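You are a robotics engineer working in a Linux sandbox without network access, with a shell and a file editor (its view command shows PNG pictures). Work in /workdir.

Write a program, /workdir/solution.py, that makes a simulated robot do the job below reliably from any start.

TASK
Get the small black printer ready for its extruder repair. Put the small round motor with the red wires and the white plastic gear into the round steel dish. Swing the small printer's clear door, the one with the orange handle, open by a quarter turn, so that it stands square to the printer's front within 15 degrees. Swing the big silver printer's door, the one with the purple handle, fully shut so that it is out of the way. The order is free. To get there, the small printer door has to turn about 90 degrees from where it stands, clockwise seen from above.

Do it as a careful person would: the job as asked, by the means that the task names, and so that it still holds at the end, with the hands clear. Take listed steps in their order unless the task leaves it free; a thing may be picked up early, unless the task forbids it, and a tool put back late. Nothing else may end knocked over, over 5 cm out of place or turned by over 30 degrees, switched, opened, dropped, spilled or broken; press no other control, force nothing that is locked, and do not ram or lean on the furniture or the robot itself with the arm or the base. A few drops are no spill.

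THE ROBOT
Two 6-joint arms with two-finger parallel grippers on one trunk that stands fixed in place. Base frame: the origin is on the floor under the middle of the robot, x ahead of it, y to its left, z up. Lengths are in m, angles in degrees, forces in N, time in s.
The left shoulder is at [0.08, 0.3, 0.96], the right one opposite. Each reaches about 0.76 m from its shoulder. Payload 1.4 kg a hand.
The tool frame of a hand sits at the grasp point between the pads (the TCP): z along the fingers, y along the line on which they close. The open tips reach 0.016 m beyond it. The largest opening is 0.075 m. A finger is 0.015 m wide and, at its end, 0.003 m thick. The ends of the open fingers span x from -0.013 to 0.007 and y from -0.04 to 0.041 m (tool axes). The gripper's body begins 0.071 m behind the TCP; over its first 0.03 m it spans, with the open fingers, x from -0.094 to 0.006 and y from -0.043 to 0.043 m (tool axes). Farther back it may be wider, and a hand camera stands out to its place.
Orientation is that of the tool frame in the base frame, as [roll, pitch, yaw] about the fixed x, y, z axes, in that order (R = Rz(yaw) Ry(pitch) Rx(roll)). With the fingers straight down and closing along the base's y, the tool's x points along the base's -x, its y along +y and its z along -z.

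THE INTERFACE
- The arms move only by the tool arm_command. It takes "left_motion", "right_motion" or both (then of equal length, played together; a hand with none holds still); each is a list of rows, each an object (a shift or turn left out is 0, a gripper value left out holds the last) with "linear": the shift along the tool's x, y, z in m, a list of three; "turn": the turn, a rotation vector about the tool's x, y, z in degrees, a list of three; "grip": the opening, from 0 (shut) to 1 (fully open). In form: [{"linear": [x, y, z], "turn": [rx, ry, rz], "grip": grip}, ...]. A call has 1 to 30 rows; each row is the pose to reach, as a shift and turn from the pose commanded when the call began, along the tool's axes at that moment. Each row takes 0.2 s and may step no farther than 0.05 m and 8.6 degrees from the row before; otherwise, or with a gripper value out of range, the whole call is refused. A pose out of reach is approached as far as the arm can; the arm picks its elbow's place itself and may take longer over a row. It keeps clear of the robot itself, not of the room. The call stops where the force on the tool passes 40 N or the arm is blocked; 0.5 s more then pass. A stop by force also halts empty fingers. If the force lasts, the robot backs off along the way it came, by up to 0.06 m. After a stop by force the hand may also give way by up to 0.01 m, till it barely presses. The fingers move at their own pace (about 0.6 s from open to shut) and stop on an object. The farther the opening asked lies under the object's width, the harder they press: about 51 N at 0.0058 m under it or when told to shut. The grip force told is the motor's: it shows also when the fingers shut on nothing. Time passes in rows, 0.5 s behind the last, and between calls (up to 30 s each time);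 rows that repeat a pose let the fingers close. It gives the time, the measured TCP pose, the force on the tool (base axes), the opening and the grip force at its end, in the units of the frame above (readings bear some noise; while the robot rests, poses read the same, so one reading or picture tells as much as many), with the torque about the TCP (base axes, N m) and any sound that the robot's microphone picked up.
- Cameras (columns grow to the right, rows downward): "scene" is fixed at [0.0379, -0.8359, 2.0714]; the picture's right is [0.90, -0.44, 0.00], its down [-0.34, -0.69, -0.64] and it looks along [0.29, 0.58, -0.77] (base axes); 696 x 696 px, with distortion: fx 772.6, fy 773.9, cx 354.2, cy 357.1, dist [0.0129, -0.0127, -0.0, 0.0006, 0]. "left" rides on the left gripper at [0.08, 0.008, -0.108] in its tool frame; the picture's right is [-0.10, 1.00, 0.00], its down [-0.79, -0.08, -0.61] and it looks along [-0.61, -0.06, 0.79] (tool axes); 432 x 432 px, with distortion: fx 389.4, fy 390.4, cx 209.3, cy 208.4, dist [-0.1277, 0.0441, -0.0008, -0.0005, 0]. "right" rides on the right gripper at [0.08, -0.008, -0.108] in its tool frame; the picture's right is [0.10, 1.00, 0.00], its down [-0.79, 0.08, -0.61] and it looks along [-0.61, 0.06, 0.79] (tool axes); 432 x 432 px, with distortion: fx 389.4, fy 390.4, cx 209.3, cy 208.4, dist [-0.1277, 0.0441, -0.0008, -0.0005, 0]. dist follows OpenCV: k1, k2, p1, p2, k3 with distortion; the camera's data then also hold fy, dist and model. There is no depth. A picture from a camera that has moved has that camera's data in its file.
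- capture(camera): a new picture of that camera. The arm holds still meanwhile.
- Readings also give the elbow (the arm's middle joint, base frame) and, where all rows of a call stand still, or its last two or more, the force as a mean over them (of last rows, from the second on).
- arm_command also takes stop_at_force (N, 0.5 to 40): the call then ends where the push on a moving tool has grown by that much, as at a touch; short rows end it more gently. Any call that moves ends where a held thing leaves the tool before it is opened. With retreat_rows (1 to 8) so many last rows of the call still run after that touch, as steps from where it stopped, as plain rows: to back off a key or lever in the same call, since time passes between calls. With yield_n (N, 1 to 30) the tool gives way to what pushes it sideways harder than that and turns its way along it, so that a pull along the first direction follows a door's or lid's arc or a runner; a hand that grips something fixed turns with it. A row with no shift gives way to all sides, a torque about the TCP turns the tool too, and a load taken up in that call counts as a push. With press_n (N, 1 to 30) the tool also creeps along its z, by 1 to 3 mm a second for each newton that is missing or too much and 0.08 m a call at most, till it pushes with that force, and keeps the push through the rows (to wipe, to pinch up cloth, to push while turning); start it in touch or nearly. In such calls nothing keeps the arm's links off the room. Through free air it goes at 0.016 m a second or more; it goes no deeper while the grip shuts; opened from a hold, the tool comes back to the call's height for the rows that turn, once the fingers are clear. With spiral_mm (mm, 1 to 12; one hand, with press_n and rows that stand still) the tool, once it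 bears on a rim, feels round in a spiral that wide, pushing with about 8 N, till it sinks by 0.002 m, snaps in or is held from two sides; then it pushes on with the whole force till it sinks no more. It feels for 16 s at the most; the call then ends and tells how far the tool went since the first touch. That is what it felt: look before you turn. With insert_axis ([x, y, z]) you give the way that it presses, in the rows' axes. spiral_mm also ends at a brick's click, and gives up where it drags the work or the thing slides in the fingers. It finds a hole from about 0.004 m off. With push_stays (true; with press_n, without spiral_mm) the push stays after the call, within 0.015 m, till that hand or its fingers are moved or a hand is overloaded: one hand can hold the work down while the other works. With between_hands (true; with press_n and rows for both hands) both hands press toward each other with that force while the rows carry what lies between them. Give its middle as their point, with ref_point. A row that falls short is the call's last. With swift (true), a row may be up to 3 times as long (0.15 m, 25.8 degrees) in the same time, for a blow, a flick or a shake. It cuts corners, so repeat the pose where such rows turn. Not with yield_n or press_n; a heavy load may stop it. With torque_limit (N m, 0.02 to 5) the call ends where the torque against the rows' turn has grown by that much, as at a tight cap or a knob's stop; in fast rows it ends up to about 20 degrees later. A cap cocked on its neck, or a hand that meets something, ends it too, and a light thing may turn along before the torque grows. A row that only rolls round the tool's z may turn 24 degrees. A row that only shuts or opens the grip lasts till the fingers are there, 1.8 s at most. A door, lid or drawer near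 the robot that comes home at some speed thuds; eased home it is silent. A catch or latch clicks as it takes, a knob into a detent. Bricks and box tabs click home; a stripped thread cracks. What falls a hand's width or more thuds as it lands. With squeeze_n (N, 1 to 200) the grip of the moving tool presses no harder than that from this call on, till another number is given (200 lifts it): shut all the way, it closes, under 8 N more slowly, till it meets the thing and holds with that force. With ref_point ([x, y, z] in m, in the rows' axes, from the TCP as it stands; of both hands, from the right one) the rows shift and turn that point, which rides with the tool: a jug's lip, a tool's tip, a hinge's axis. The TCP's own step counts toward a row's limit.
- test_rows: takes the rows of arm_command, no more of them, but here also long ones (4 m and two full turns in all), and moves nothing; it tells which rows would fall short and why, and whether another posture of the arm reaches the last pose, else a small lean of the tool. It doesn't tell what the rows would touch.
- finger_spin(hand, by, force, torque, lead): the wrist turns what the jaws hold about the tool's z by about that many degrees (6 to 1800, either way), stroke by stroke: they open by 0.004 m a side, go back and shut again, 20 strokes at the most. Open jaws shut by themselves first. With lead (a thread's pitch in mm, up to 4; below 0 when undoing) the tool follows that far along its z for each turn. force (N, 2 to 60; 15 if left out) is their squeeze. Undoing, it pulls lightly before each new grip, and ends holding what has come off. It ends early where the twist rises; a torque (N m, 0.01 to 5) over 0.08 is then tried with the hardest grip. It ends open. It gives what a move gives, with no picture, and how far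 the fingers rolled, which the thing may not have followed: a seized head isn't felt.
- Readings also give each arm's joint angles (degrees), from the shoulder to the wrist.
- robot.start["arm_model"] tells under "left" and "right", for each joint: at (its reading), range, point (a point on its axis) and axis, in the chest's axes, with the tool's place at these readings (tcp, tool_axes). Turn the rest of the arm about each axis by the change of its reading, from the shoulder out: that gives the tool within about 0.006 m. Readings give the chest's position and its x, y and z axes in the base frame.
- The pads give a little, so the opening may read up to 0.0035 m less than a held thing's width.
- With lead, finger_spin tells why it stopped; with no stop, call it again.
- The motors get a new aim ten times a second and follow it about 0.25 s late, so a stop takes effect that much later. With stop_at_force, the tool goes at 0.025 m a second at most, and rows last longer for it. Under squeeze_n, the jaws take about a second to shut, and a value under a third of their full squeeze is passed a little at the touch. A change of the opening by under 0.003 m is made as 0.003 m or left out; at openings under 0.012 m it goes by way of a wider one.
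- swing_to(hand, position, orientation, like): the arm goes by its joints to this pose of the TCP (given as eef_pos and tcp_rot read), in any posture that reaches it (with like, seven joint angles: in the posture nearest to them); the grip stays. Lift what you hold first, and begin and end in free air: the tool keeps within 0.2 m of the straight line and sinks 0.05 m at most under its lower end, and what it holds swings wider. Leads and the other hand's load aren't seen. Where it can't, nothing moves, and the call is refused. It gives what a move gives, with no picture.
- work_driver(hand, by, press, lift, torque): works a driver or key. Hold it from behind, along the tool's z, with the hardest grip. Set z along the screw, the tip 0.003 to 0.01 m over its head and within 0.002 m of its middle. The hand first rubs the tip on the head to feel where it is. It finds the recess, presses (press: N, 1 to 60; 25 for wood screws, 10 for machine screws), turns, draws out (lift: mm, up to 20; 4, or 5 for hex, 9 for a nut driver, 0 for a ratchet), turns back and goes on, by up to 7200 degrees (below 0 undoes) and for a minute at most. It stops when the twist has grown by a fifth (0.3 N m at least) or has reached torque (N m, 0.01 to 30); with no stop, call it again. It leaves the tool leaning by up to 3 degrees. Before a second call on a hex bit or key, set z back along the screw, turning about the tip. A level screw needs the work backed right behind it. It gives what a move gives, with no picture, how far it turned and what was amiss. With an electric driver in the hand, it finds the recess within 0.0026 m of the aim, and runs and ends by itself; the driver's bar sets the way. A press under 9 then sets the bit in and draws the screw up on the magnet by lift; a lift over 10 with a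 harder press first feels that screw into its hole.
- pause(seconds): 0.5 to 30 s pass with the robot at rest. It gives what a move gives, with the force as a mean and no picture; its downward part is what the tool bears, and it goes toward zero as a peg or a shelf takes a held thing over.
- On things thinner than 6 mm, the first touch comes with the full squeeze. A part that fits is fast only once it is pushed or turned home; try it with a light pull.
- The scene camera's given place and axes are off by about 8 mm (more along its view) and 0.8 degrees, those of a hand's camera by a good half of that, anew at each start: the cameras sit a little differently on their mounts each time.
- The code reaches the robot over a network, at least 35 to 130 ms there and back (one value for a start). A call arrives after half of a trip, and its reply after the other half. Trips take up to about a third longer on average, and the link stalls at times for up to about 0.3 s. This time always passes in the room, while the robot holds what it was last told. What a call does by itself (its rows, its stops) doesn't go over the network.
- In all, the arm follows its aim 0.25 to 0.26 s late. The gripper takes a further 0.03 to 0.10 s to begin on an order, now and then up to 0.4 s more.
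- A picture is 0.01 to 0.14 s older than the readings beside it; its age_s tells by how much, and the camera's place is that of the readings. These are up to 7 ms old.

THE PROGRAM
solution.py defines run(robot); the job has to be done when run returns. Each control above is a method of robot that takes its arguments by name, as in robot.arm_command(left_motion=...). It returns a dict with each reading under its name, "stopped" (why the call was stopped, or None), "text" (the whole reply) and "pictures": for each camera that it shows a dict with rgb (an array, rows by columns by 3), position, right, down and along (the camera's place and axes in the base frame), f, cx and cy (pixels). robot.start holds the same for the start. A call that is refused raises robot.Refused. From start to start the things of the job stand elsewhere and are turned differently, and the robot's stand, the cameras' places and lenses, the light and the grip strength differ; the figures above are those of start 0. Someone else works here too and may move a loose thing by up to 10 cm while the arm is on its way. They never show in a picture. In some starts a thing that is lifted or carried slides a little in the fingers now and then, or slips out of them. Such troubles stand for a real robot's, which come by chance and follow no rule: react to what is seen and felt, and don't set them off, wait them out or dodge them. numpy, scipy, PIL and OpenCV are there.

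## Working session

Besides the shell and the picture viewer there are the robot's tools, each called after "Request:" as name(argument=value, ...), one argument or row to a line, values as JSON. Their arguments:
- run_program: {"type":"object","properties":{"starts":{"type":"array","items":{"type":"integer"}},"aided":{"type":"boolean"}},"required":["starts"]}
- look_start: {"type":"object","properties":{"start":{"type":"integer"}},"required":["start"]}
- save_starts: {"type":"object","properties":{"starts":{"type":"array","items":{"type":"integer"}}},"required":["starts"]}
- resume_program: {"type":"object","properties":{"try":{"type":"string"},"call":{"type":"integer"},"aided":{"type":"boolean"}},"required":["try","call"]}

Start 0 reads:
t: 0.0
left_eef_pos: [0.3974, 0.2976, 0.885]
left_tcp_rot: [-179.6, 0.1, 179.4]
left_contact_force: [-0.6, -0.3, 0.0]
left_ft_torque: [-0.01, -0.01, 0.01]
left_finger_gap: 0.075
left_grip_force: 0.1
left_joint angles: [0.3, 26.7, 0.0, 93.3, 59.9, 89.6, -0.3]
left_elbow: [0.199, 0.2988, 1.1961]
right_eef_pos: [0.3986, -0.3019, 0.8845]
right_tcp_rot: [-179.7, 0.4, -179.8]
right_contact_force: [-0.1, -0.5, 0.1]
right_ft_torque: [-0.01, -0.04, -0.02]
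right_finger_gap: 0.075
right_grip_force: 0.0
right_joint angles: [-0.1, 26.8, 0.0, 93.2, 59.6, 90.3, -0.3]
right_elbow: [0.1991, -0.2999, 1.196]
chest position: [-0.0001, -0.0001, 0.9601]
chest axes: [[1.0, 0.0, 0.0], [0.0, 1.0, 0.0], [0.0, 0.0, 1.0]]
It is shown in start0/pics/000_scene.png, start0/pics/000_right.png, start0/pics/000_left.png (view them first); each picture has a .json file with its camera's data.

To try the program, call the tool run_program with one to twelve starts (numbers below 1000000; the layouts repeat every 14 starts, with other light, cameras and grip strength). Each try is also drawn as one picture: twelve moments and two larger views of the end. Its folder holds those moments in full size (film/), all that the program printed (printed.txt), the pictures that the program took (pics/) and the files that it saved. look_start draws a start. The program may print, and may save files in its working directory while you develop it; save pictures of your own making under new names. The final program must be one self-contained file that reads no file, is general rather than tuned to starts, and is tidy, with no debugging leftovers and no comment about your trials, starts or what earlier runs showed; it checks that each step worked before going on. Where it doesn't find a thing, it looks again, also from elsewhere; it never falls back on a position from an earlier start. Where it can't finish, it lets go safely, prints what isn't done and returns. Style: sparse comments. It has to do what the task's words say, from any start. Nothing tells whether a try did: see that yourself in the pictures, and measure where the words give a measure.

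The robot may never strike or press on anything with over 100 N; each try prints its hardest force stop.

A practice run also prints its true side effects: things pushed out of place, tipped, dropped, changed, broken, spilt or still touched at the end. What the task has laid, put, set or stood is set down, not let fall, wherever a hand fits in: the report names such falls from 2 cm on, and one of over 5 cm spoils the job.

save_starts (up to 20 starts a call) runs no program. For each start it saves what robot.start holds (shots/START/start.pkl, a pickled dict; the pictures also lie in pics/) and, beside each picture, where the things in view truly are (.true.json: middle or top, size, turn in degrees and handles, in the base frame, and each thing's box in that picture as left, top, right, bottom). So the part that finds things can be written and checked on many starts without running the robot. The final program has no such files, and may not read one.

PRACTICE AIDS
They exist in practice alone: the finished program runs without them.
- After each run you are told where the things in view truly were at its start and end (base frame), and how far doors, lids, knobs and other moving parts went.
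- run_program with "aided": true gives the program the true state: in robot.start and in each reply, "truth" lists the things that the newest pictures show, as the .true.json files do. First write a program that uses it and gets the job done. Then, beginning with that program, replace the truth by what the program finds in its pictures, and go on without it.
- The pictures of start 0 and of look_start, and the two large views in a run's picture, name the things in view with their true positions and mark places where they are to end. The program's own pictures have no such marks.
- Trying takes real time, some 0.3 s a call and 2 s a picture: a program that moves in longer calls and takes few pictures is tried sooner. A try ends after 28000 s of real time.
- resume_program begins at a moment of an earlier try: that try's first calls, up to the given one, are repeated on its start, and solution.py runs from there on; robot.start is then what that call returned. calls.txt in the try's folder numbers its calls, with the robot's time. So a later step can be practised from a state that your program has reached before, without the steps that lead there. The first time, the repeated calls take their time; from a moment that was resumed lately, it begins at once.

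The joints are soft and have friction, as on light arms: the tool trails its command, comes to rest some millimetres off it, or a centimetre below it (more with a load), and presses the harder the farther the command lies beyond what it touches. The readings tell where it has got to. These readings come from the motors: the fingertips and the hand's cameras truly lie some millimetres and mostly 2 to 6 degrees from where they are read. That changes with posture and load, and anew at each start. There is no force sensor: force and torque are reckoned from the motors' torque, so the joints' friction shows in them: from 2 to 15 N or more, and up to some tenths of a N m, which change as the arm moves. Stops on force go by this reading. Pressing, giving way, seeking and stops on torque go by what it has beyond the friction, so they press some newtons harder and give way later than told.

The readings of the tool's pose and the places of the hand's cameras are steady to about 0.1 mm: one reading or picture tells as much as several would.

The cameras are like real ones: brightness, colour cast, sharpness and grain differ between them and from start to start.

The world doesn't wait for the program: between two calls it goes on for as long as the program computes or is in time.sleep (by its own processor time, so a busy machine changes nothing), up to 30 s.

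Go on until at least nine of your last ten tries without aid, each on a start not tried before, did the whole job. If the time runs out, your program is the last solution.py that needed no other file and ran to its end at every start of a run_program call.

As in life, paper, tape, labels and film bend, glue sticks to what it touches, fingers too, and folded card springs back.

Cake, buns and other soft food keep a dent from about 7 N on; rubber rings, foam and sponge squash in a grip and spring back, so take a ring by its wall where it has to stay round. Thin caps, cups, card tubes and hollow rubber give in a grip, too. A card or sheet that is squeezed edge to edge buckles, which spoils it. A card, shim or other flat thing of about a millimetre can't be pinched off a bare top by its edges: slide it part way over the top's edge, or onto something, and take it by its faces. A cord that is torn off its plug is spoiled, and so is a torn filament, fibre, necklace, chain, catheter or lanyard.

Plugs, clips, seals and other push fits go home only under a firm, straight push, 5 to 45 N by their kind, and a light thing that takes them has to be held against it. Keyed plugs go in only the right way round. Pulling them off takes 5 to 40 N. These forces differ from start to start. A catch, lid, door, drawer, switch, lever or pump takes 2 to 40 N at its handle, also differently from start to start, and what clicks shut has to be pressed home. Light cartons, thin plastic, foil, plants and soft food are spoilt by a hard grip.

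```bash
cd /workdir; ls -laR . | head -50; cat start0/pics/*.json; nproc; python3 -c "import numpy, scipy, cv2, PIL; print(numpy.__version__, scipy.__version__, cv2.__version__)"; pip list 2>/dev/null
```

```text
.:
total 16
drwxr-xr-x  4 agent agent 4096 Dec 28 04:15 .
drwxr-xr-x 22 root  root  4096 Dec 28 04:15 ..
drwxr-xr-x  2 agent agent 4096 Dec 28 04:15 pics
drwxr-xr-x  3 agent agent 4096 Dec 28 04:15 start0

./pics:
total 8
drwxr-xr-x 2 agent agent 4096 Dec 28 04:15 .
drwxr-xr-x 4 agent agent 4096 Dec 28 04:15 ..

./start0:
total 12
drwxr-xr-x 3 agent agent 4096 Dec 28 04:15 .
drwxr-xr-x 4 agent agent 4096 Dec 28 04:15 ..
drwxr-xr-x 2 agent agent 4096 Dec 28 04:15 pics

./start0/pics:
total 1292
drwxr-xr-x 2 agent agent   4096 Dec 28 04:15 .
drwxr-xr-x 3 agent agent   4096 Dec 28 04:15 ..
-rw-r--r-- 1 agent agent    277 Jan  1  1970 000_left.json
-rw-r--r-- 1 agent agent 296063 Jan  1  1970 000_left.png
-rw-r--r-- 1 agent agent    279 Jan  1  1970 000_right.json
-rw-r--r-- 1 agent agent 279669 Jan  1  1970 000_right.png
-rw-r--r-- 1 agent agent    272 Jan  1  1970 000_scene.json
-rw-r--r-- 1 agent agent 720836 Jan  1  1970 000_scene.png
{"position": [0.3182, 0.3072, 0.9929], "right": [0.1087, 0.994, -0.0064], "down": [0.7842, -0.0819, 0.615], "along": [0.6109, -0.0718, -0.7885], "f": 389.4, "cx": 209.3, "cy": 208.4, "fy": 390.4, "dist": [-0.1277, 0.0441, -0.0008, -0.0005, 0], "model": "radial", "age_s": 0.02}{"position": [0.3181, -0.3099, 0.9918], "right": [-0.0998, 0.995, -0.0066], "down": [0.7824, 0.0826, 0.6173], "along": [0.6148, 0.0564, -0.7867], "f": 389.4, "cx": 209.3, "cy": 208.4, "fy": 390.4, "dist": [-0.1277, 0.0441, -0.0008, -0.0005, 0], "model": "radial", "age_s": 0.029}{"position": [0.0379, -0.8359, 2.0714], "right": [0.8961, -0.4439, 0.0], "down": [-0.34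, -0.6863, -0.643], "along": [0.2854, 0.5762, -0.7659], "f": 772.6, "cx": 354.2, "cy": 357.1, "fy": 773.9, "dist": [0.0129, -0.0127, -0.0, 0.0006, 0], "model": "radial", "age_s": 0.032}2
2.3.5 1.16.1 4.12.0
```

View /workdir/start0/pics/000_scene.png

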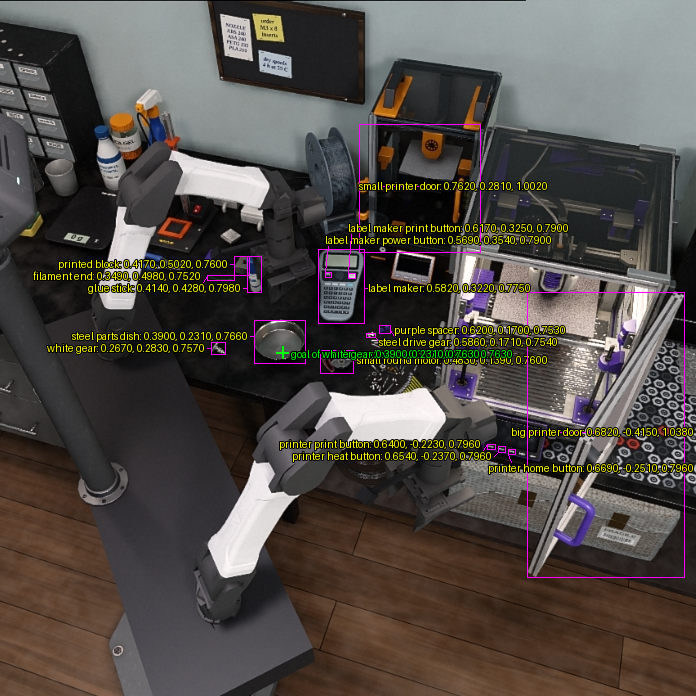

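View /workdir/start0/pics/000_left.png

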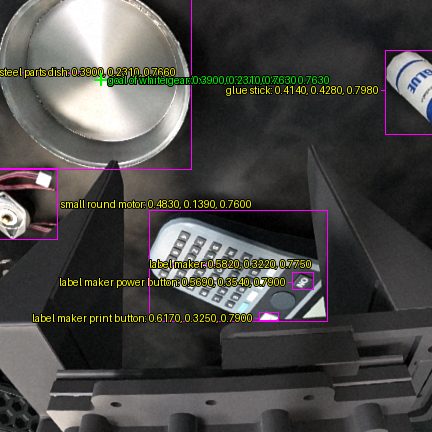

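View /workdir/start0/pics/000_right.png

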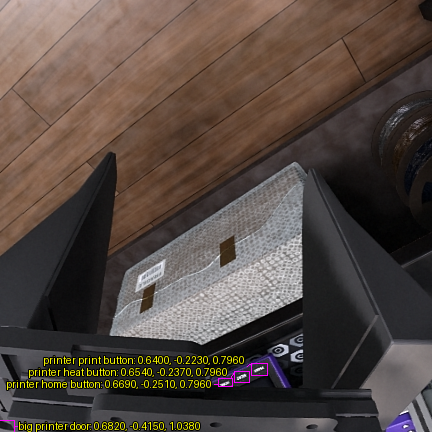

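Request:
save_starts(
  starts=[0,1,2,3,4,5,6,7,8,9,10,11,12,13,14,15,16,17,18,19],
)

```text
shots/0: start.pkl, pics/000_scene.true.json, pics/000_right.true.json, pics/000_left.true.json
shots/1: start.pkl, pics/000_scene.true.json, pics/000_right.true.json, pics/000_left.true.json
shots/2: start.pkl, pics/000_scene.true.json, pics/000_right.true.json, pics/000_left.true.json
shots/3: start.pkl, pics/000_scene.true.json, pics/000_right.true.json, pics/000_left.true.json
shots/4: start.pkl, pics/000_scene.true.json, pics/000_right.true.json, pics/000_left.true.json
shots/5: start.pkl, pics/000_scene.true.json, pics/000_right.true.json, pics/000_left.true.json
shots/6: start.pkl, pics/000_scene.true.json, pics/000_right.true.json, pics/000_left.true.json
shots/7: start.pkl, pics/000_scene.true.json, pics/000_right.true.json, pics/000_left.true.json
shots/8: start.pkl, pics/000_scene.true.json, pics/000_right.true.json, pics/000_left.true.json
shots/9: start.pkl, pics/000_scene.true.json, pics/000_right.true.json, pics/000_left.true.json
shots/10: start.pkl, pics/000_scene.true.json, pics/000_right.true.json, pics/000_left.true.json
shots/11: start.pkl, pics/000_scene.true.json, pics/000_right.true.json, pics/000_left.true.json
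shots/12: start.pkl, pics/000_scene.true.json, pics/000_right.true.json, pics/000_left.true.json
shots/13: start.pkl, pics/000_scene.true.json, pics/000_right.true.json, pics/000_left.true.json
shots/14: start.pkl, pics/000_scene.true.json, pics/000_right.true.json, pics/000_left.true.json
shots/15: start.pkl, pics/000_scene.true.json, pics/000_right.true.json, pics/000_left.true.json
shots/16: start.pkl, pics/000_scene.true.json, pics/000_right.true.json, pics/000_left.true.json
shots/17: start.pkl, pics/000_scene.true.json, pics/000_right.true.json, pics/000_left.true.json
shots/18: start.pkl, pics/000_scene.true.json, pics/000_right.true.json, pics/000_left.true.json
shots/19: start.pkl, pics/000_scene.true.json, pics/000_right.true.json, pics/000_left.true.json
```

```bash
cd /workdir; ls -R shots/0; cat shots/0/pics/000_scene.true.json; echo; python3 -c "
import pickle
d=pickle.load(open('shots/0/start.pkl','rb'))
for k,v in d.items():
    if k=='pictures':
        for c,p in v.items():
            print(c,{a:(b if a!='rgb' else b.shape) for a,b in p.items()})
    else: print(k,':',v)
"
```

```text
shots/0:
pics
start.pkl

shots/0/pics:
000_left.json
000_left.png
000_left.true.json
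000_right.json
000_right.png
000_right.true.json
000_scene.json
000_scene.png
000_scene.true.json
{"time_s": 0.0, "things": [{"name": "small round motor", "centre": [0.483, 0.139, 0.76], "size": [0.072, 0.071, 0.022], "yaw": -37.0, "tilt": 0, "foot_top_z": [0.749, 0.771], "box": [320, 350, 353, 373]}, {"name": "steel parts dish", "centre": [0.39, 0.231, 0.766], "size": [0.112, 0.11, 0.032], "yaw": 140.0, "tilt": 0, "foot_top_z": [0.75, 0.781], "box": [254, 320, 305, 363]}, {"name": "white gear", "centre": [0.267, 0.283, 0.757], "size": [0.027, 0.024, 0.024], "yaw": -53.0, "tilt": 22, "foot_top_z": [0.741, 0.774], "box": [211, 342, 225, 354]}, {"name": "small printer door", "centre": [0.762, 0.281, 1.002], "handles": [[0.803, 0.201, 1.013]], "moves": "turns", "axis": [0.0, 0.0, -1.0], "pivot": [0.67, 0.369, 0.988], "now": 0.0, "shut_open": [0.0, 115.0], "box": [359, 124, 480, 252]}, {"name": "big printer door", "centre": [0.682, -0.415, 1.038], "handles": [[0.566, -0.52, 1.043]], "moves": "turns", "axis": [0.0, 0.0, 1.0], "pivot": [0.828, -0.329, 1.038], "now": 70.0, "shut_open": [0.0, 160.0], "box": [527, 292, 684, 577]}, {"name": "glue stick", "centre": [0.414, 0.428, 0.798], "size": [0.025, 0.024, 0.097], "yaw": -45.0, "tilt": 0, "foot_top_z": [0.75, 0.847], "box": [247, 256, 261, 292]}, {"name": "label maker power button", "centre": [0.569, 0.354, 0.79], "handles": [[0.569, 0.354, 0.791]], "moves": "slides", "axis": [0.07, 0.12, -0.99], "now": -0.0, "shut_open": [0.0, 0.002], "box": [325, 272, 331, 277]}, {"name": "label maker", "centre": [0.582, 0.322, 0.775], "size": [0.108, 0.202, 0.049], "yaw": -31.0, "tilt": 0, "foot_top_z": [0.75, 0.799], "box": [318, 249, 364, 323]}, {"name": "printed block", "centre": [0.417, 0.502, 0.76], "size": [0.038, 0.038, 0.02], "yaw":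 -45.0, "tilt": 0, "foot_top_z": [0.75, 0.77], "box": [234, 256, 249, 275]}, {"name": "label maker print button", "centre": [0.617, 0.325, 0.79], "handles": [[0.617, 0.324, 0.791]], "moves": "slides", "axis": [0.07, 0.12, -0.99], "now": -0.0, "shut_open": [0.0, 0.002], "box": [348, 273, 355, 278]}, {"name": "filament end", "centre": [0.349, 0.498, 0.752], "size": [0.066, 0.012, 0.005], "yaw": -37.0, "tilt": 0, "foot_top_z": [0.749, 0.755], "box": [207, 275, 234, 280]}, {"name": "steel drive gear", "centre": [0.586, 0.171, 0.754], "size": [0.021, 0.008, 0.008], "yaw": -15.0, "tilt": 0, "foot_top_z": [0.75, 0.758], "box": [366, 333, 375, 337]}, {"name": "printer print button", "centre": [0.64, -0.223, 0.796], "handles": [[0.639, -0.224, 0.796]], "moves": "slides", "axis": [0.45, 0.48, -0.75], "now": -0.0, "shut_open": [0.0, 0.002], "box": [487, 444, 495, 449]}, {"name": "printer heat button", "centre": [0.654, -0.237, 0.796], "handles": [[0.654, -0.237, 0.796]], "moves": "slides", "axis": [0.45, 0.48, -0.75], "now": -0.0, "shut_open": [0.0, 0.002], "box": [498, 446, 505, 452]}, {"name": "purple spacer", "centre": [0.62, 0.17, 0.753], "size": [0.024, 0.01, 0.007], "yaw": -3.0, "tilt": 0, "foot_top_z": [0.75, 0.757], "box": [379, 325, 390, 333]}, {"name": "printer home button", "centre": [0.669, -0.251, 0.796], "handles": [[0.668, -0.251, 0.796]], "moves": "slides", "axis": [0.45, 0.48, -0.75], "now": -0.0, "shut_open": [0.0, 0.002], "box": [508, 449, 515, 454]}]}
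stopped : None
text : t: 0.0
left_eef_pos: [0.3974, 0.2976, 0.885]
left_tcp_rot: [-179.6, 0.1, 179.4]
left_contact_force: [-0.6, -0.3, 0.0]
left_ft_torque: [-0.01, -0.01, 0.01]
left_finger_gap: 0.075
left_grip_force: 0.1
left_joint angles: [0.3, 26.7, 0.0, 93.3, 59.9, 89.6, -0.3]
left_elbow: [0.199, 0.2988, 1.1961]
right_eef_pos: [0.3986, -0.3019, 0.8845]
right_tcp_rot: [-179.7, 0.4, -179.8]
right_contact_force: [-0.1, -0.5, 0.1]
right_ft_torque: [-0.01, -0.04, -0.02]
right_finger_gap: 0.075
right_grip_force: 0.0
right_joint angles: [-0.1, 26.8, 0.0, 93.2, 59.6, 90.3, -0.3]
right_elbow: [0.1991, -0.2999, 1.196]
chest position: [-0.0001, -0.0001, 0.9601]
chest axes: [[1.0, 0.0, 0.0], [0.0, 1.0, 0.0], [0.0, 0.0, 1.0]]
t : 0.0
left_eef_pos : [0.3974, 0.2976, 0.885]
left_tcp_rot : [-179.6, 0.1, 179.4]
left_contact_force : [-0.6, -0.3, 0.0]
left_ft_torque : [-0.01, -0.01, 0.01]
left_finger_gap : 0.075
left_grip_force : 0.1
left_joint angles : [0.3, 26.7, 0.0, 93.3, 59.9, 89.6, -0.3]
left_elbow : [0.199, 0.2988, 1.1961]
right_eef_pos : [0.3986, -0.3019, 0.8845]
right_tcp_rot : [-179.7, 0.4, -179.8]
right_contact_force : [-0.1, -0.5, 0.1]
right_ft_torque : [-0.01, -0.04, -0.02]
right_finger_gap : 0.075
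right_grip_force : 0.0
right_joint angles : [-0.1, 26.8, 0.0, 93.2, 59.6, 90.3, -0.3]
right_elbow : [0.1991, -0.2999, 1.196]
chest position : [-0.0001, -0.0001, 0.9601]
chest axes : [[1.0, 0.0, 0.0], [0.0, 1.0, 0.0], [0.0, 0.0, 1.0]]
scene {'position': array([ 0.0379, -0.8359,  2.0714]), 'right': array([ 0.8961, -0.4439,  0.    ]), 'down': array([-0.34  , -0.6863, -0.643 ]), 'along': array([ 0.2854,  0.5762, -0.7659]), 'f': 772.6, 'cx': 354.2, 'cy': 357.1, 'fy': 773.9, 'dist': array([ 0.0129, -0.0127, -0.    ,  0.0006,  0.    ]), 'model': 'radial', 'age_s': 0.032, 'rgb': (696, 696, 3)}
right {'position': array([ 0.3181, -0.3099,  0.9918]), 'right': array([-0.0998,  0.995 , -0.0066]), 'down': array([0.7824, 0.0826, 0.6173]), 'along': array([ 0.6148,  0.0564, -0.7867]), 'f': 389.4, 'cx': 209.3, 'cy': 208.4, 'fy': 390.4, 'dist': array([-0.1277,  0.0441, -0.0008, -0.0005,  0.    ]), 'model': 'radial', 'age_s': 0.029, 'rgb': (432, 432, 3)}
left {'position': array([0.3182, 0.3072, 0.9929]), 'right': array([ 0.1087,  0.994 , -0.0064]), 'down': array([ 0.7842, -0.0819,  0.615 ]), 'along': array([ 0.6109, -0.0718, -0.7885]), 'f': 389.4, 'cx': 209.3, 'cy': 208.4, 'fy': 390.4, 'dist': array([-0.1277,  0.0441, -0.0008, -0.0005,  0.    ]), 'model': 'radial', 'age_s': 0.02, 'rgb': (432, 432, 3)}
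arm_model : {'left': {'at': [0.28, 26.74, 0.0, 93.25, 59.87, 89.61, -0.32], 'range': [[-148.0, 173.0], [-88.0, 118.0], [0.0, 0.0], [2.0, 175.0], [-88.0, 88.0], [2.0, 178.0], [-118.0, 118.0]], 'point': [[0.06, 0.3, -0.0409], [0.08, 0.2999, 0.0], [0.08, 0.2999, 0.0], [0.1988, 0.2993, 0.2358], [0.441, 0.2981, 0.1653], [0.4806, 0.298, 0.0914], [0.4412, 0.2979, 0.056]], 'axis': [[0.0, 0.0, -1.0], [0.0048, 1.0, 0.0], [0.0, 0.0, 0.0], [0.0048, 1.0, 0.0], [0.0048, 1.0, 0.0], [1.0, -0.0048, 0.0024], [-0.0023, 0.0068, 1.0]], 'slides': [False, False, False, False, False, False, False], 'tcp': [0.3975, 0.2975, -0.0751], 'tool_axes': [[-0.9999, 0.0105, -0.0024], [0.0105, 0.9999, -0.0067], [0.0023, -0.0068, -1.0]]}, 'right': {'at': [-0.09, 26.81, 0.0, 93.19, 59.63, 90.34, -0.26], 'range': [[-148.0, 173.0], [-88.0, 118.0], [0.0, 0.0], [2.0, 175.0], [-88.0, 88.0], [2.0, 178.0], [-118.0, 118.0]], 'point': [[0.06, -0.3, -0.0409], [0.08, -0.3, 0.0], [0.08, -0.3, 0.0], [0.1991, -0.3002, 0.2356], [0.4413, -0.3006, 0.165], [0.4812, -0.3007, 0.0913], [0.4419, -0.3008, 0.0557]], 'axis': [[0.0, 0.0, 1.0], [0.0016, 1.0, 0.0], [0.0, 0.0, 0.0], [0.0016, 1.0, 0.0], [0.0016, 1.0, 0.0], [-1.0, 0.0016, -0.0063], [0.0063, -0.0059, -1.0]], 'slides': [False, False, False, False, False, False, False], 'tcp': [0.3988, -0.3017, -0.0755], 'tool_axes': [[-1.0, -0.0029, -0.0063], [-0.0029, 1.0, -0.006], [0.0063, -0.0059, -1.0]]}}
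```

View /workdir/shots/0/pics/000_scene.png

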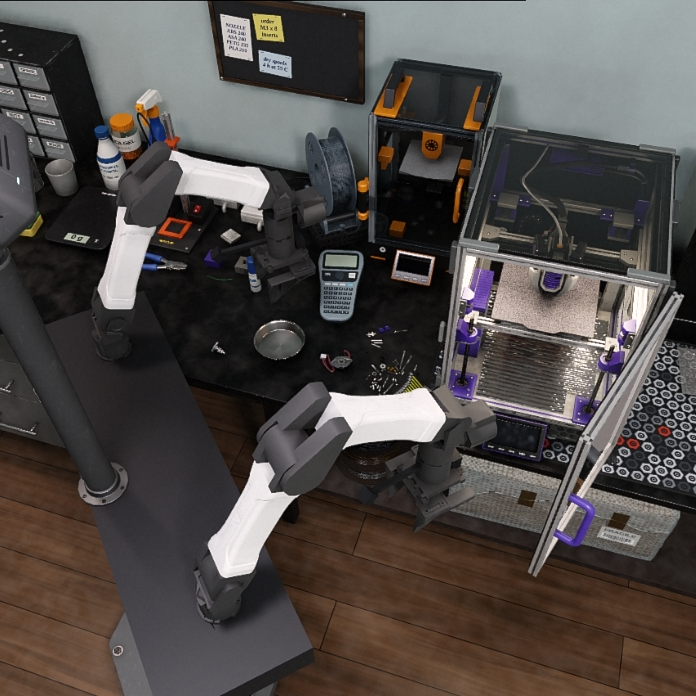

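```bash
cd /workdir; mkdir -p tmp; cat > tmp/summ.py <<'E'
import json,pickle,sys,glob,os
import numpy as np
for s in sorted(int(x) for x in os.listdir('shots')):
    t={x['name']:x for x in json.load(open(f'shots/{s}/pics/000_scene.true.json'))['things']}
    d=pickle.load(open(f'shots/{s}/start.pkl','rb'))
    sc=d['pictures']['scene']
    print(s,'cam',sc['position'],sc['along'],sc['f'],sc['rgb'].shape, d['chest position'])
    for n in ['small round motor','steel parts dish','white gear']:
        if n in t: print('   ',n,t[n]['centre'],t[n]['size'],t[n]['yaw'],t[n]['tilt'],t[n]['foot_top_z'])
        else: print('   ',n,'NOT SEEN')
    for n in ['small printer door','big printer door']:
        if n in t: print('   ',n,t[n]['centre'],t[n]['handles'],t[n]['pivot'],t[n]['now'])
        else: print('   ',n,'NOT SEEN')
E
python3 tmp/summ.py
python3 -c "
from PIL import Image
for k in range(4):
    im=Image.new('RGB',(696*2,696*2))
    for i in range(4):
        im.paste(Image.open(f'shots/{k*4+i}/pics/000_scene.png'),((i%2)*696,(i//2)*696))
    im.save(f'tmp/m{k}.png')
"
```

```text
0 cam [ 0.0379 -0.8359  2.0714] [ 0.2854  0.5762 -0.7659] 772.6 (696, 696, 3) [-0.0001, -0.0001, 0.9601]
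    small round motor [0.483, 0.139, 0.76] [0.072, 0.071, 0.022] -37.0 0 [0.749, 0.771]
    steel parts dish [0.39, 0.231, 0.766] [0.112, 0.11, 0.032] 140.0 0 [0.75, 0.781]
    white gear [0.267, 0.283, 0.757] [0.027, 0.024, 0.024] -53.0 22 [0.741, 0.774]
    small printer door [0.762, 0.281, 1.002] [[0.803, 0.201, 1.013]] [0.67, 0.369, 0.988] 0.0
    big printer door [0.682, -0.415, 1.038] [[0.566, -0.52, 1.043]] [0.828, -0.329, 1.038] 70.0
1 cam [-0.3422 -1.2593  2.0852] [ 0.4698  0.6691 -0.5758] 948.6 (696, 696, 3) [-0.0001, 0.0, 0.9599]
    small round motor [0.455, 0.083, 0.76] [0.072, 0.071, 0.022] 102.0 0 [0.749, 0.771]
    steel parts dish [0.396, 0.233, 0.766] [0.112, 0.11, 0.032] 41.0 0 [0.75, 0.781]
    white gear [0.258, 0.393, 0.757] [0.027, 0.024, 0.024] 98.0 22 [0.741, 0.774]
    small printer door [0.762, 0.281, 1.002] [[0.803, 0.201, 1.013]] [0.67, 0.369, 0.988] 0.0
    big printer door [0.682, -0.415, 1.038] [[0.566, -0.52, 1.043]] [0.828, -0.329, 1.038] 70.0
2 cam [0.5783 0.1097 2.0619] [-0.1188 -0.1335 -0.9839] 458.3 (696, 696, 3) [-0.0001, 0.0001, 0.9599]
    small round motor [0.425, 0.129, 0.76] [0.072, 0.071, 0.022] -143.0 0 [0.749, 0.771]
    steel parts dish [0.32, 0.186, 0.766] [0.112, 0.11, 0.032] -140.0 0 [0.75, 0.781]
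    white gear [0.253, 0.49, 0.757] [0.027, 0.024, 0.024] 116.0 22 [0.741, 0.774]
    small printer door [0.727, 0.316, 1.002] [[0.768, 0.237, 1.013]] [0.634, 0.404, 0.988] 0.0
    big printer door [0.646, -0.379, 1.038] [[0.53, -0.484, 1.043]] [0.793, -0.293, 1.038] 70.0
3 cam [-0.3119 -0.7583  2.0128] [ 0.6064  0.4311 -0.6681] 805.5 (696, 696, 3) [-0.0001, -0.0001, 0.96]
    small round motor [0.412, 0.025, 0.76] [0.072, 0.071, 0.022] -149.0 0 [0.749, 0.771]
    steel parts dish [0.291, 0.151, 0.766] [0.112, 0.11, 0.032] 84.0 0 [0.75, 0.781]
    white gear [0.328, 0.332, 0.757] [0.027, 0.024, 0.024] 127.0 22 [0.741, 0.774]
    small printer door [0.762, 0.21, 1.002] [[0.803, 0.13, 1.013]] [0.67, 0.298, 0.988] 0.0
    big printer door [0.682, -0.485, 1.038] [[0.566, -0.59, 1.043]] [0.828, -0.399, 1.038] 70.0
4 cam [ 0.0413 -0.859   2.0687] [ 0.2714  0.5936 -0.7577] 767.2 (696, 696, 3) [-0.0, -0.0001, 0.9599]
    small round motor [0.442, 0.106, 0.76] [0.072, 0.071, 0.022] 3.0 0 [0.749, 0.771]
    steel parts dish [0.354, 0.197, 0.766] [0.112, 0.11, 0.032] -51.0 0 [0.75, 0.781]
    white gear [0.232, 0.322, 0.757] [0.027, 0.024, 0.024] -158.0 22 [0.741, 0.774]
    small printer door [0.762, 0.281, 1.002] [[0.803, 0.201, 1.013]] [0.67, 0.369, 0.988] 0.0
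    big printer door [0.682, -0.415, 1.038] [[0.566, -0.52, 1.043]] [0.828, -0.329, 1.038] 70.0
5 cam [-0.0404 -0.5385  1.8871] [ 0.4691  0.3952 -0.7898] 470.1 (696, 696, 3) [-0.0001, 0.0003, 0.9601]
    small round motor [0.464, 0.023, 0.76] [0.072, 0.071, 0.022] 85.0 0 [0.749, 0.771]
    steel parts dish [0.308, 0.176, 0.766] [0.112, 0.11, 0.032] 156.0 0 [0.75, 0.781]
    white gear [0.297, 0.4, 0.757] [0.027, 0.024, 0.024] 134.0 22 [0.741, 0.774]
    small printer door [0.762, 0.21, 1.002] [[0.803, 0.13, 1.013]] [0.67, 0.298, 0.988] 0.0
    big printer door [0.682, -0.485, 1.038] [[0.566, -0.59, 1.043]] [0.828, -0.399, 1.038] 70.0
6 cam [-0.6364  0.8354  2.216 ] [ 0.6217 -0.421  -0.6605] 948.6 (696, 696, 3) [0.0, 0.0001, 0.9599]
    small round motor [0.433, 0.189, 0.76] [0.072, 0.071, 0.022] 118.0 0 [0.749, 0.771]
    steel parts dish [0.317, 0.26, 0.766] [0.112, 0.11, 0.032] 39.0 0 [0.75, 0.781]
    white gear [0.378, 0.431, 0.757] [0.027, 0.024, 0.024] 13.0 22 [0.741, 0.774]
    small printer door [0.762, 0.352, 1.002] [[0.803, 0.272, 1.013]] [0.67, 0.44, 0.988] 0.0
    big printer door [0.682, -0.344, 1.038] [[0.566, -0.449, 1.043]] [0.828, -0.258, 1.038] 70.0
7 cam [-0.436  -1.2518  2.0431] [ 0.5209  0.6511 -0.5521] 948.6 (696, 696, 3) [0.0, -0.0, 0.96]
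    small round motor [0.465, 0.047, 0.76] [0.072, 0.071, 0.022] -146.0 0 [0.749, 0.771]
    steel parts dish [0.375, 0.127, 0.766] [0.112, 0.11, 0.032] -135.0 0 [0.75, 0.781]
    white gear [0.401, 0.263, 0.757] [0.027, 0.024, 0.024] -33.0 22 [0.741, 0.774]
    small printer door [0.762, 0.21, 1.002] [[0.803, 0.13, 1.013]] [0.67, 0.298, 0.988] 0.0
    big printer door [0.682, -0.485, 1.038] [[0.566, -0.59, 1.043]] [0.828, -0.399, 1.038] 70.0
8 cam [-0.0955 -1.1036  1.7324] [ 0.4381  0.7483 -0.498 ] 948.6 (696, 696, 3) [0.0001, -0.0001, 0.9599]
    small round motor [0.421, 0.071, 0.76] [0.072, 0.071, 0.022] 91.0 0 [0.749, 0.771]
    steel parts dish [0.322, 0.238, 0.766] [0.112, 0.11, 0.032] 156.0 0 [0.75, 0.781]
    white gear [0.223, 0.344, 0.757] [0.027, 0.024, 0.024] 115.0 22 [0.741, 0.774]
    small printer door [0.762, 0.281, 1.002] [[0.803, 0.201, 1.013]] [0.67, 0.369, 0.988] 0.0
    big printer door [0.682, -0.415, 1.038] [[0.566, -0.52, 1.043]] [0.828, -0.329, 1.038] 70.0
9 cam [-0.0281 -0.6702  1.719 ] [ 0.4566  0.5773 -0.677 ] 539.5 (696, 696, 3) [-0.0001, 0.0001, 0.96]
    small round motor [0.38, 0.113, 0.76] [0.072, 0.071, 0.022] 141.0 0 [0.749, 0.771]
    steel parts dish [0.354, 0.24, 0.766] [0.112, 0.11, 0.032] -45.0 0 [0.75, 0.781]
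    white gear [0.283, 0.353, 0.757] [0.027, 0.024, 0.024] 169.0 22 [0.741, 0.774]
    small printer door [0.691, 0.281, 1.002] [[0.732, 0.201, 1.013]] [0.599, 0.369, 0.988] 0.0
    big printer door [0.611, -0.415, 1.038] [[0.495, -0.52, 1.043]] [0.757, -0.329, 1.038] 70.0
10 cam [-0.3029 -1.0919  2.2364] [ 0.4759  0.572  -0.668 ] 948.6 (696, 696, 3) [-0.0001, -0.0001, 0.9601]
    small round motor [0.467, 0.16, 0.76] [0.072, 0.071, 0.022] 145.0 0 [0.749, 0.771]
    steel parts dish [0.346, 0.214, 0.766] [0.112, 0.11, 0.032] -139.0 0 [0.75, 0.781]
    white gear [0.362, 0.364, 0.757] [0.027, 0.024, 0.024] 127.0 22 [0.741, 0.774]
    small printer door [0.762, 0.281, 1.002] [[0.803, 0.201, 1.013]] [0.67, 0.369, 0.988] 0.0
    big printer door [0.682, -0.415, 1.038] [[0.566, -0.52, 1.043]] [0.828, -0.329, 1.038] 70.0
11 cam [ 0.3698 -0.1942  2.0284] [ 0.0448  0.0638 -0.997 ] 558.4 (696, 696, 3) [0.0, -0.0001, 0.9599]
    small round motor [0.485, 0.118, 0.76] [0.072, 0.071, 0.022] -93.0 0 [0.749, 0.771]
    steel parts dish [0.424, 0.24, 0.766] [0.112, 0.11, 0.032] -45.0 0 [0.75, 0.781]
    white gear [0.328, 0.303, 0.757] [0.027, 0.024, 0.024] 92.0 22 [0.741, 0.774]
    small printer door [0.762, 0.281, 1.002] [[0.803, 0.201, 1.013]] [0.67, 0.369, 0.988] 0.0
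    big printer door [0.682, -0.415, 1.038] [[0.566, -0.52, 1.043]] [0.828, -0.329, 1.038] 70.0
12 cam [-0.3784  0.9621  1.7429] [ 0.5705 -0.6225 -0.5358] 878.8 (696, 696, 3) [0.0, 0.0001, 0.96]
    small round motor [0.444, 0.148, 0.76] [0.072, 0.071, 0.022] -32.0 0 [0.749, 0.771]
    steel parts dish [0.424, 0.311, 0.766] [0.112, 0.11, 0.032] -45.0 0 [0.75, 0.781]
    white gear [0.279, 0.416, 0.757] [0.027, 0.024, 0.024] 61.0 22 [0.741, 0.774]
    small printer door [0.762, 0.352, 1.002] [[0.803, 0.272, 1.013]] [0.67, 0.44, 0.988] 0.0
    big printer door [0.682, -0.344, 1.038] [[0.566, -0.449, 1.043]] [0.828, -0.258, 1.038] 70.0
13 cam [-0.1827 -0.636   1.6726] [ 0.6936  0.434  -0.5749] 581.8 (696, 696, 3) [-0.0001, -0.0, 0.9598]
    small round motor [0.386, 0.046, 0.76] [0.072, 0.071, 0.022] -158.0 0 [0.749, 0.771]
    steel parts dish [0.424, 0.17, 0.766] [0.112, 0.11, 0.032] -45.0 0 [0.75, 0.781]
    white gear [0.294, 0.245, 0.757] [0.027, 0.024, 0.024] -98.0 22 [0.741, 0.774]
    small printer door [0.762, 0.21, 1.002] [[0.803, 0.13, 1.013]] [0.67, 0.298, 0.988] 0.0
    big printer door [0.682, -0.485, 1.038] [[0.566, -0.59, 1.043]] [0.828, -0.399, 1.038] 70.0
14 cam [-0.0031 -0.8632  2.0331] [ 0.3219  0.6018 -0.7309] 758.3 (696, 696, 3) [-0.0002, -0.0, 0.9602]
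    small round motor [0.483, 0.139, 0.76] [0.072, 0.071, 0.022] -37.0 0 [0.749, 0.771]
    steel parts dish [0.39, 0.231, 0.766] [0.112, 0.11, 0.032] 140.0 0 [0.75, 0.781]
    white gear [0.267, 0.283, 0.757] [0.027, 0.024, 0.024] -53.0 22 [0.741, 0.774]
    small printer door [0.762, 0.281, 1.002] [[0.803, 0.201, 1.013]] [0.67, 0.369, 0.988] 0.0
    big printer door [0.682, -0.415, 1.038] [[0.566, -0.52, 1.043]] [0.828, -0.329, 1.038] 70.0
15 cam [ 0.3409 -0.3295  2.0289] [ 0.0564  0.153  -0.9866] 551.7 (696, 696, 3) [-0.0, -0.0001, 0.9599]
    small round motor [0.455, 0.083, 0.76] [0.072, 0.071, 0.022] 102.0 0 [0.749, 0.771]
    steel parts dish [0.396, 0.233, 0.766] [0.112, 0.11, 0.032] 41.0 0 [0.75, 0.781]
    white gear [0.258, 0.393, 0.757] [0.027, 0.024, 0.024] 98.0 22 [0.741, 0.774]
    small printer door [0.762, 0.281, 1.002] [[0.803, 0.201, 1.013]] [0.67, 0.369, 0.988] 0.0
    big printer door [0.682, -0.415, 1.038] [[0.566, -0.52, 1.043]] [0.828, -0.329, 1.038] 70.0
16 cam [-0.1126 -0.6592  1.6713] [ 0.5907  0.5534 -0.5872] 618.3 (696, 696, 3) [-0.0, 0.0001, 0.96]
    small round motor [0.425, 0.129, 0.76] [0.072, 0.071, 0.022] -143.0 0 [0.749, 0.771]
    steel parts dish [0.32, 0.186, 0.766] [0.112, 0.11, 0.032] -140.0 0 [0.75, 0.781]
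    white gear [0.253, 0.49, 0.757] [0.027, 0.024, 0.024] 116.0 22 [0.741, 0.774]
    small printer door [0.727, 0.316, 1.002] [[0.768, 0.237, 1.013]] [0.634, 0.404, 0.988] 0.0
    big printer door [0.646, -0.379, 1.038] [[0.53, -0.484, 1.043]] [0.793, -0.293, 1.038] 70.0
17 cam [-0.3018 -0.7103  2.0523] [ 0.5986  0.3974 -0.6956] 794.9 (696, 696, 3) [-0.0001, 0.0001, 0.9599]
    small round motor [0.412, 0.025, 0.76] [0.072, 0.071, 0.022] -149.0 0 [0.749, 0.771]
    steel parts dish [0.291, 0.151, 0.766] [0.112, 0.11, 0.032] 84.0 0 [0.75, 0.781]
    white gear [0.328, 0.332, 0.757] [0.027, 0.024, 0.024] 127.0 22 [0.741, 0.774]
    small printer door [0.762, 0.21, 1.002] [[0.803, 0.13, 1.013]] [0.67, 0.298, 0.988] 0.0
    big printer door [0.682, -0.485, 1.038] [[0.566, -0.59, 1.043]] [0.828, -0.399, 1.038] 70.0
18 cam [ 0.0786 -0.8432  2.0936] [ 0.2387  0.5773 -0.7808] 786.3 (696, 696, 3) [0.0001, 0.0001, 0.96]
    small round motor [0.442, 0.106, 0.76] [0.072, 0.071, 0.022] 3.0 0 [0.749, 0.771]
    steel parts dish [0.354, 0.197, 0.766] [0.112, 0.11, 0.032] -51.0 0 [0.75, 0.781]
    white gear [0.232, 0.322, 0.757] [0.027, 0.024, 0.024] -158.0 22 [0.741, 0.774]
    small printer door [0.762, 0.281, 1.002] [[0.803, 0.201, 1.013]] [0.67, 0.369, 0.988] 0.0
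    big printer door [0.682, -0.415, 1.038] [[0.566, -0.52, 1.043]] [0.828, -0.329, 1.038] 70.0
19 cam [-0.5248 -1.2497  2.0571] [ 0.5296  0.6518 -0.5429] 919.2 (696, 696, 3) [-0.0, -0.0, 0.9601]
    small round motor [0.464, 0.023, 0.76] [0.072, 0.071, 0.022] 85.0 0 [0.749, 0.771]
    steel parts dish [0.308, 0.176, 0.766] [0.112, 0.11, 0.032] 156.0 0 [0.75, 0.781]
    white gear [0.297, 0.4, 0.757] [0.027, 0.024, 0.024] 134.0 22 [0.741, 0.774]
    small printer door [0.762, 0.21, 1.002] [[0.803, 0.13, 1.013]] [0.67, 0.298, 0.988] 0.0
    big printer door [0.682, -0.485, 1.038] [[0.566, -0.59, 1.043]] [0.828, -0.399, 1.038] 70.0
```

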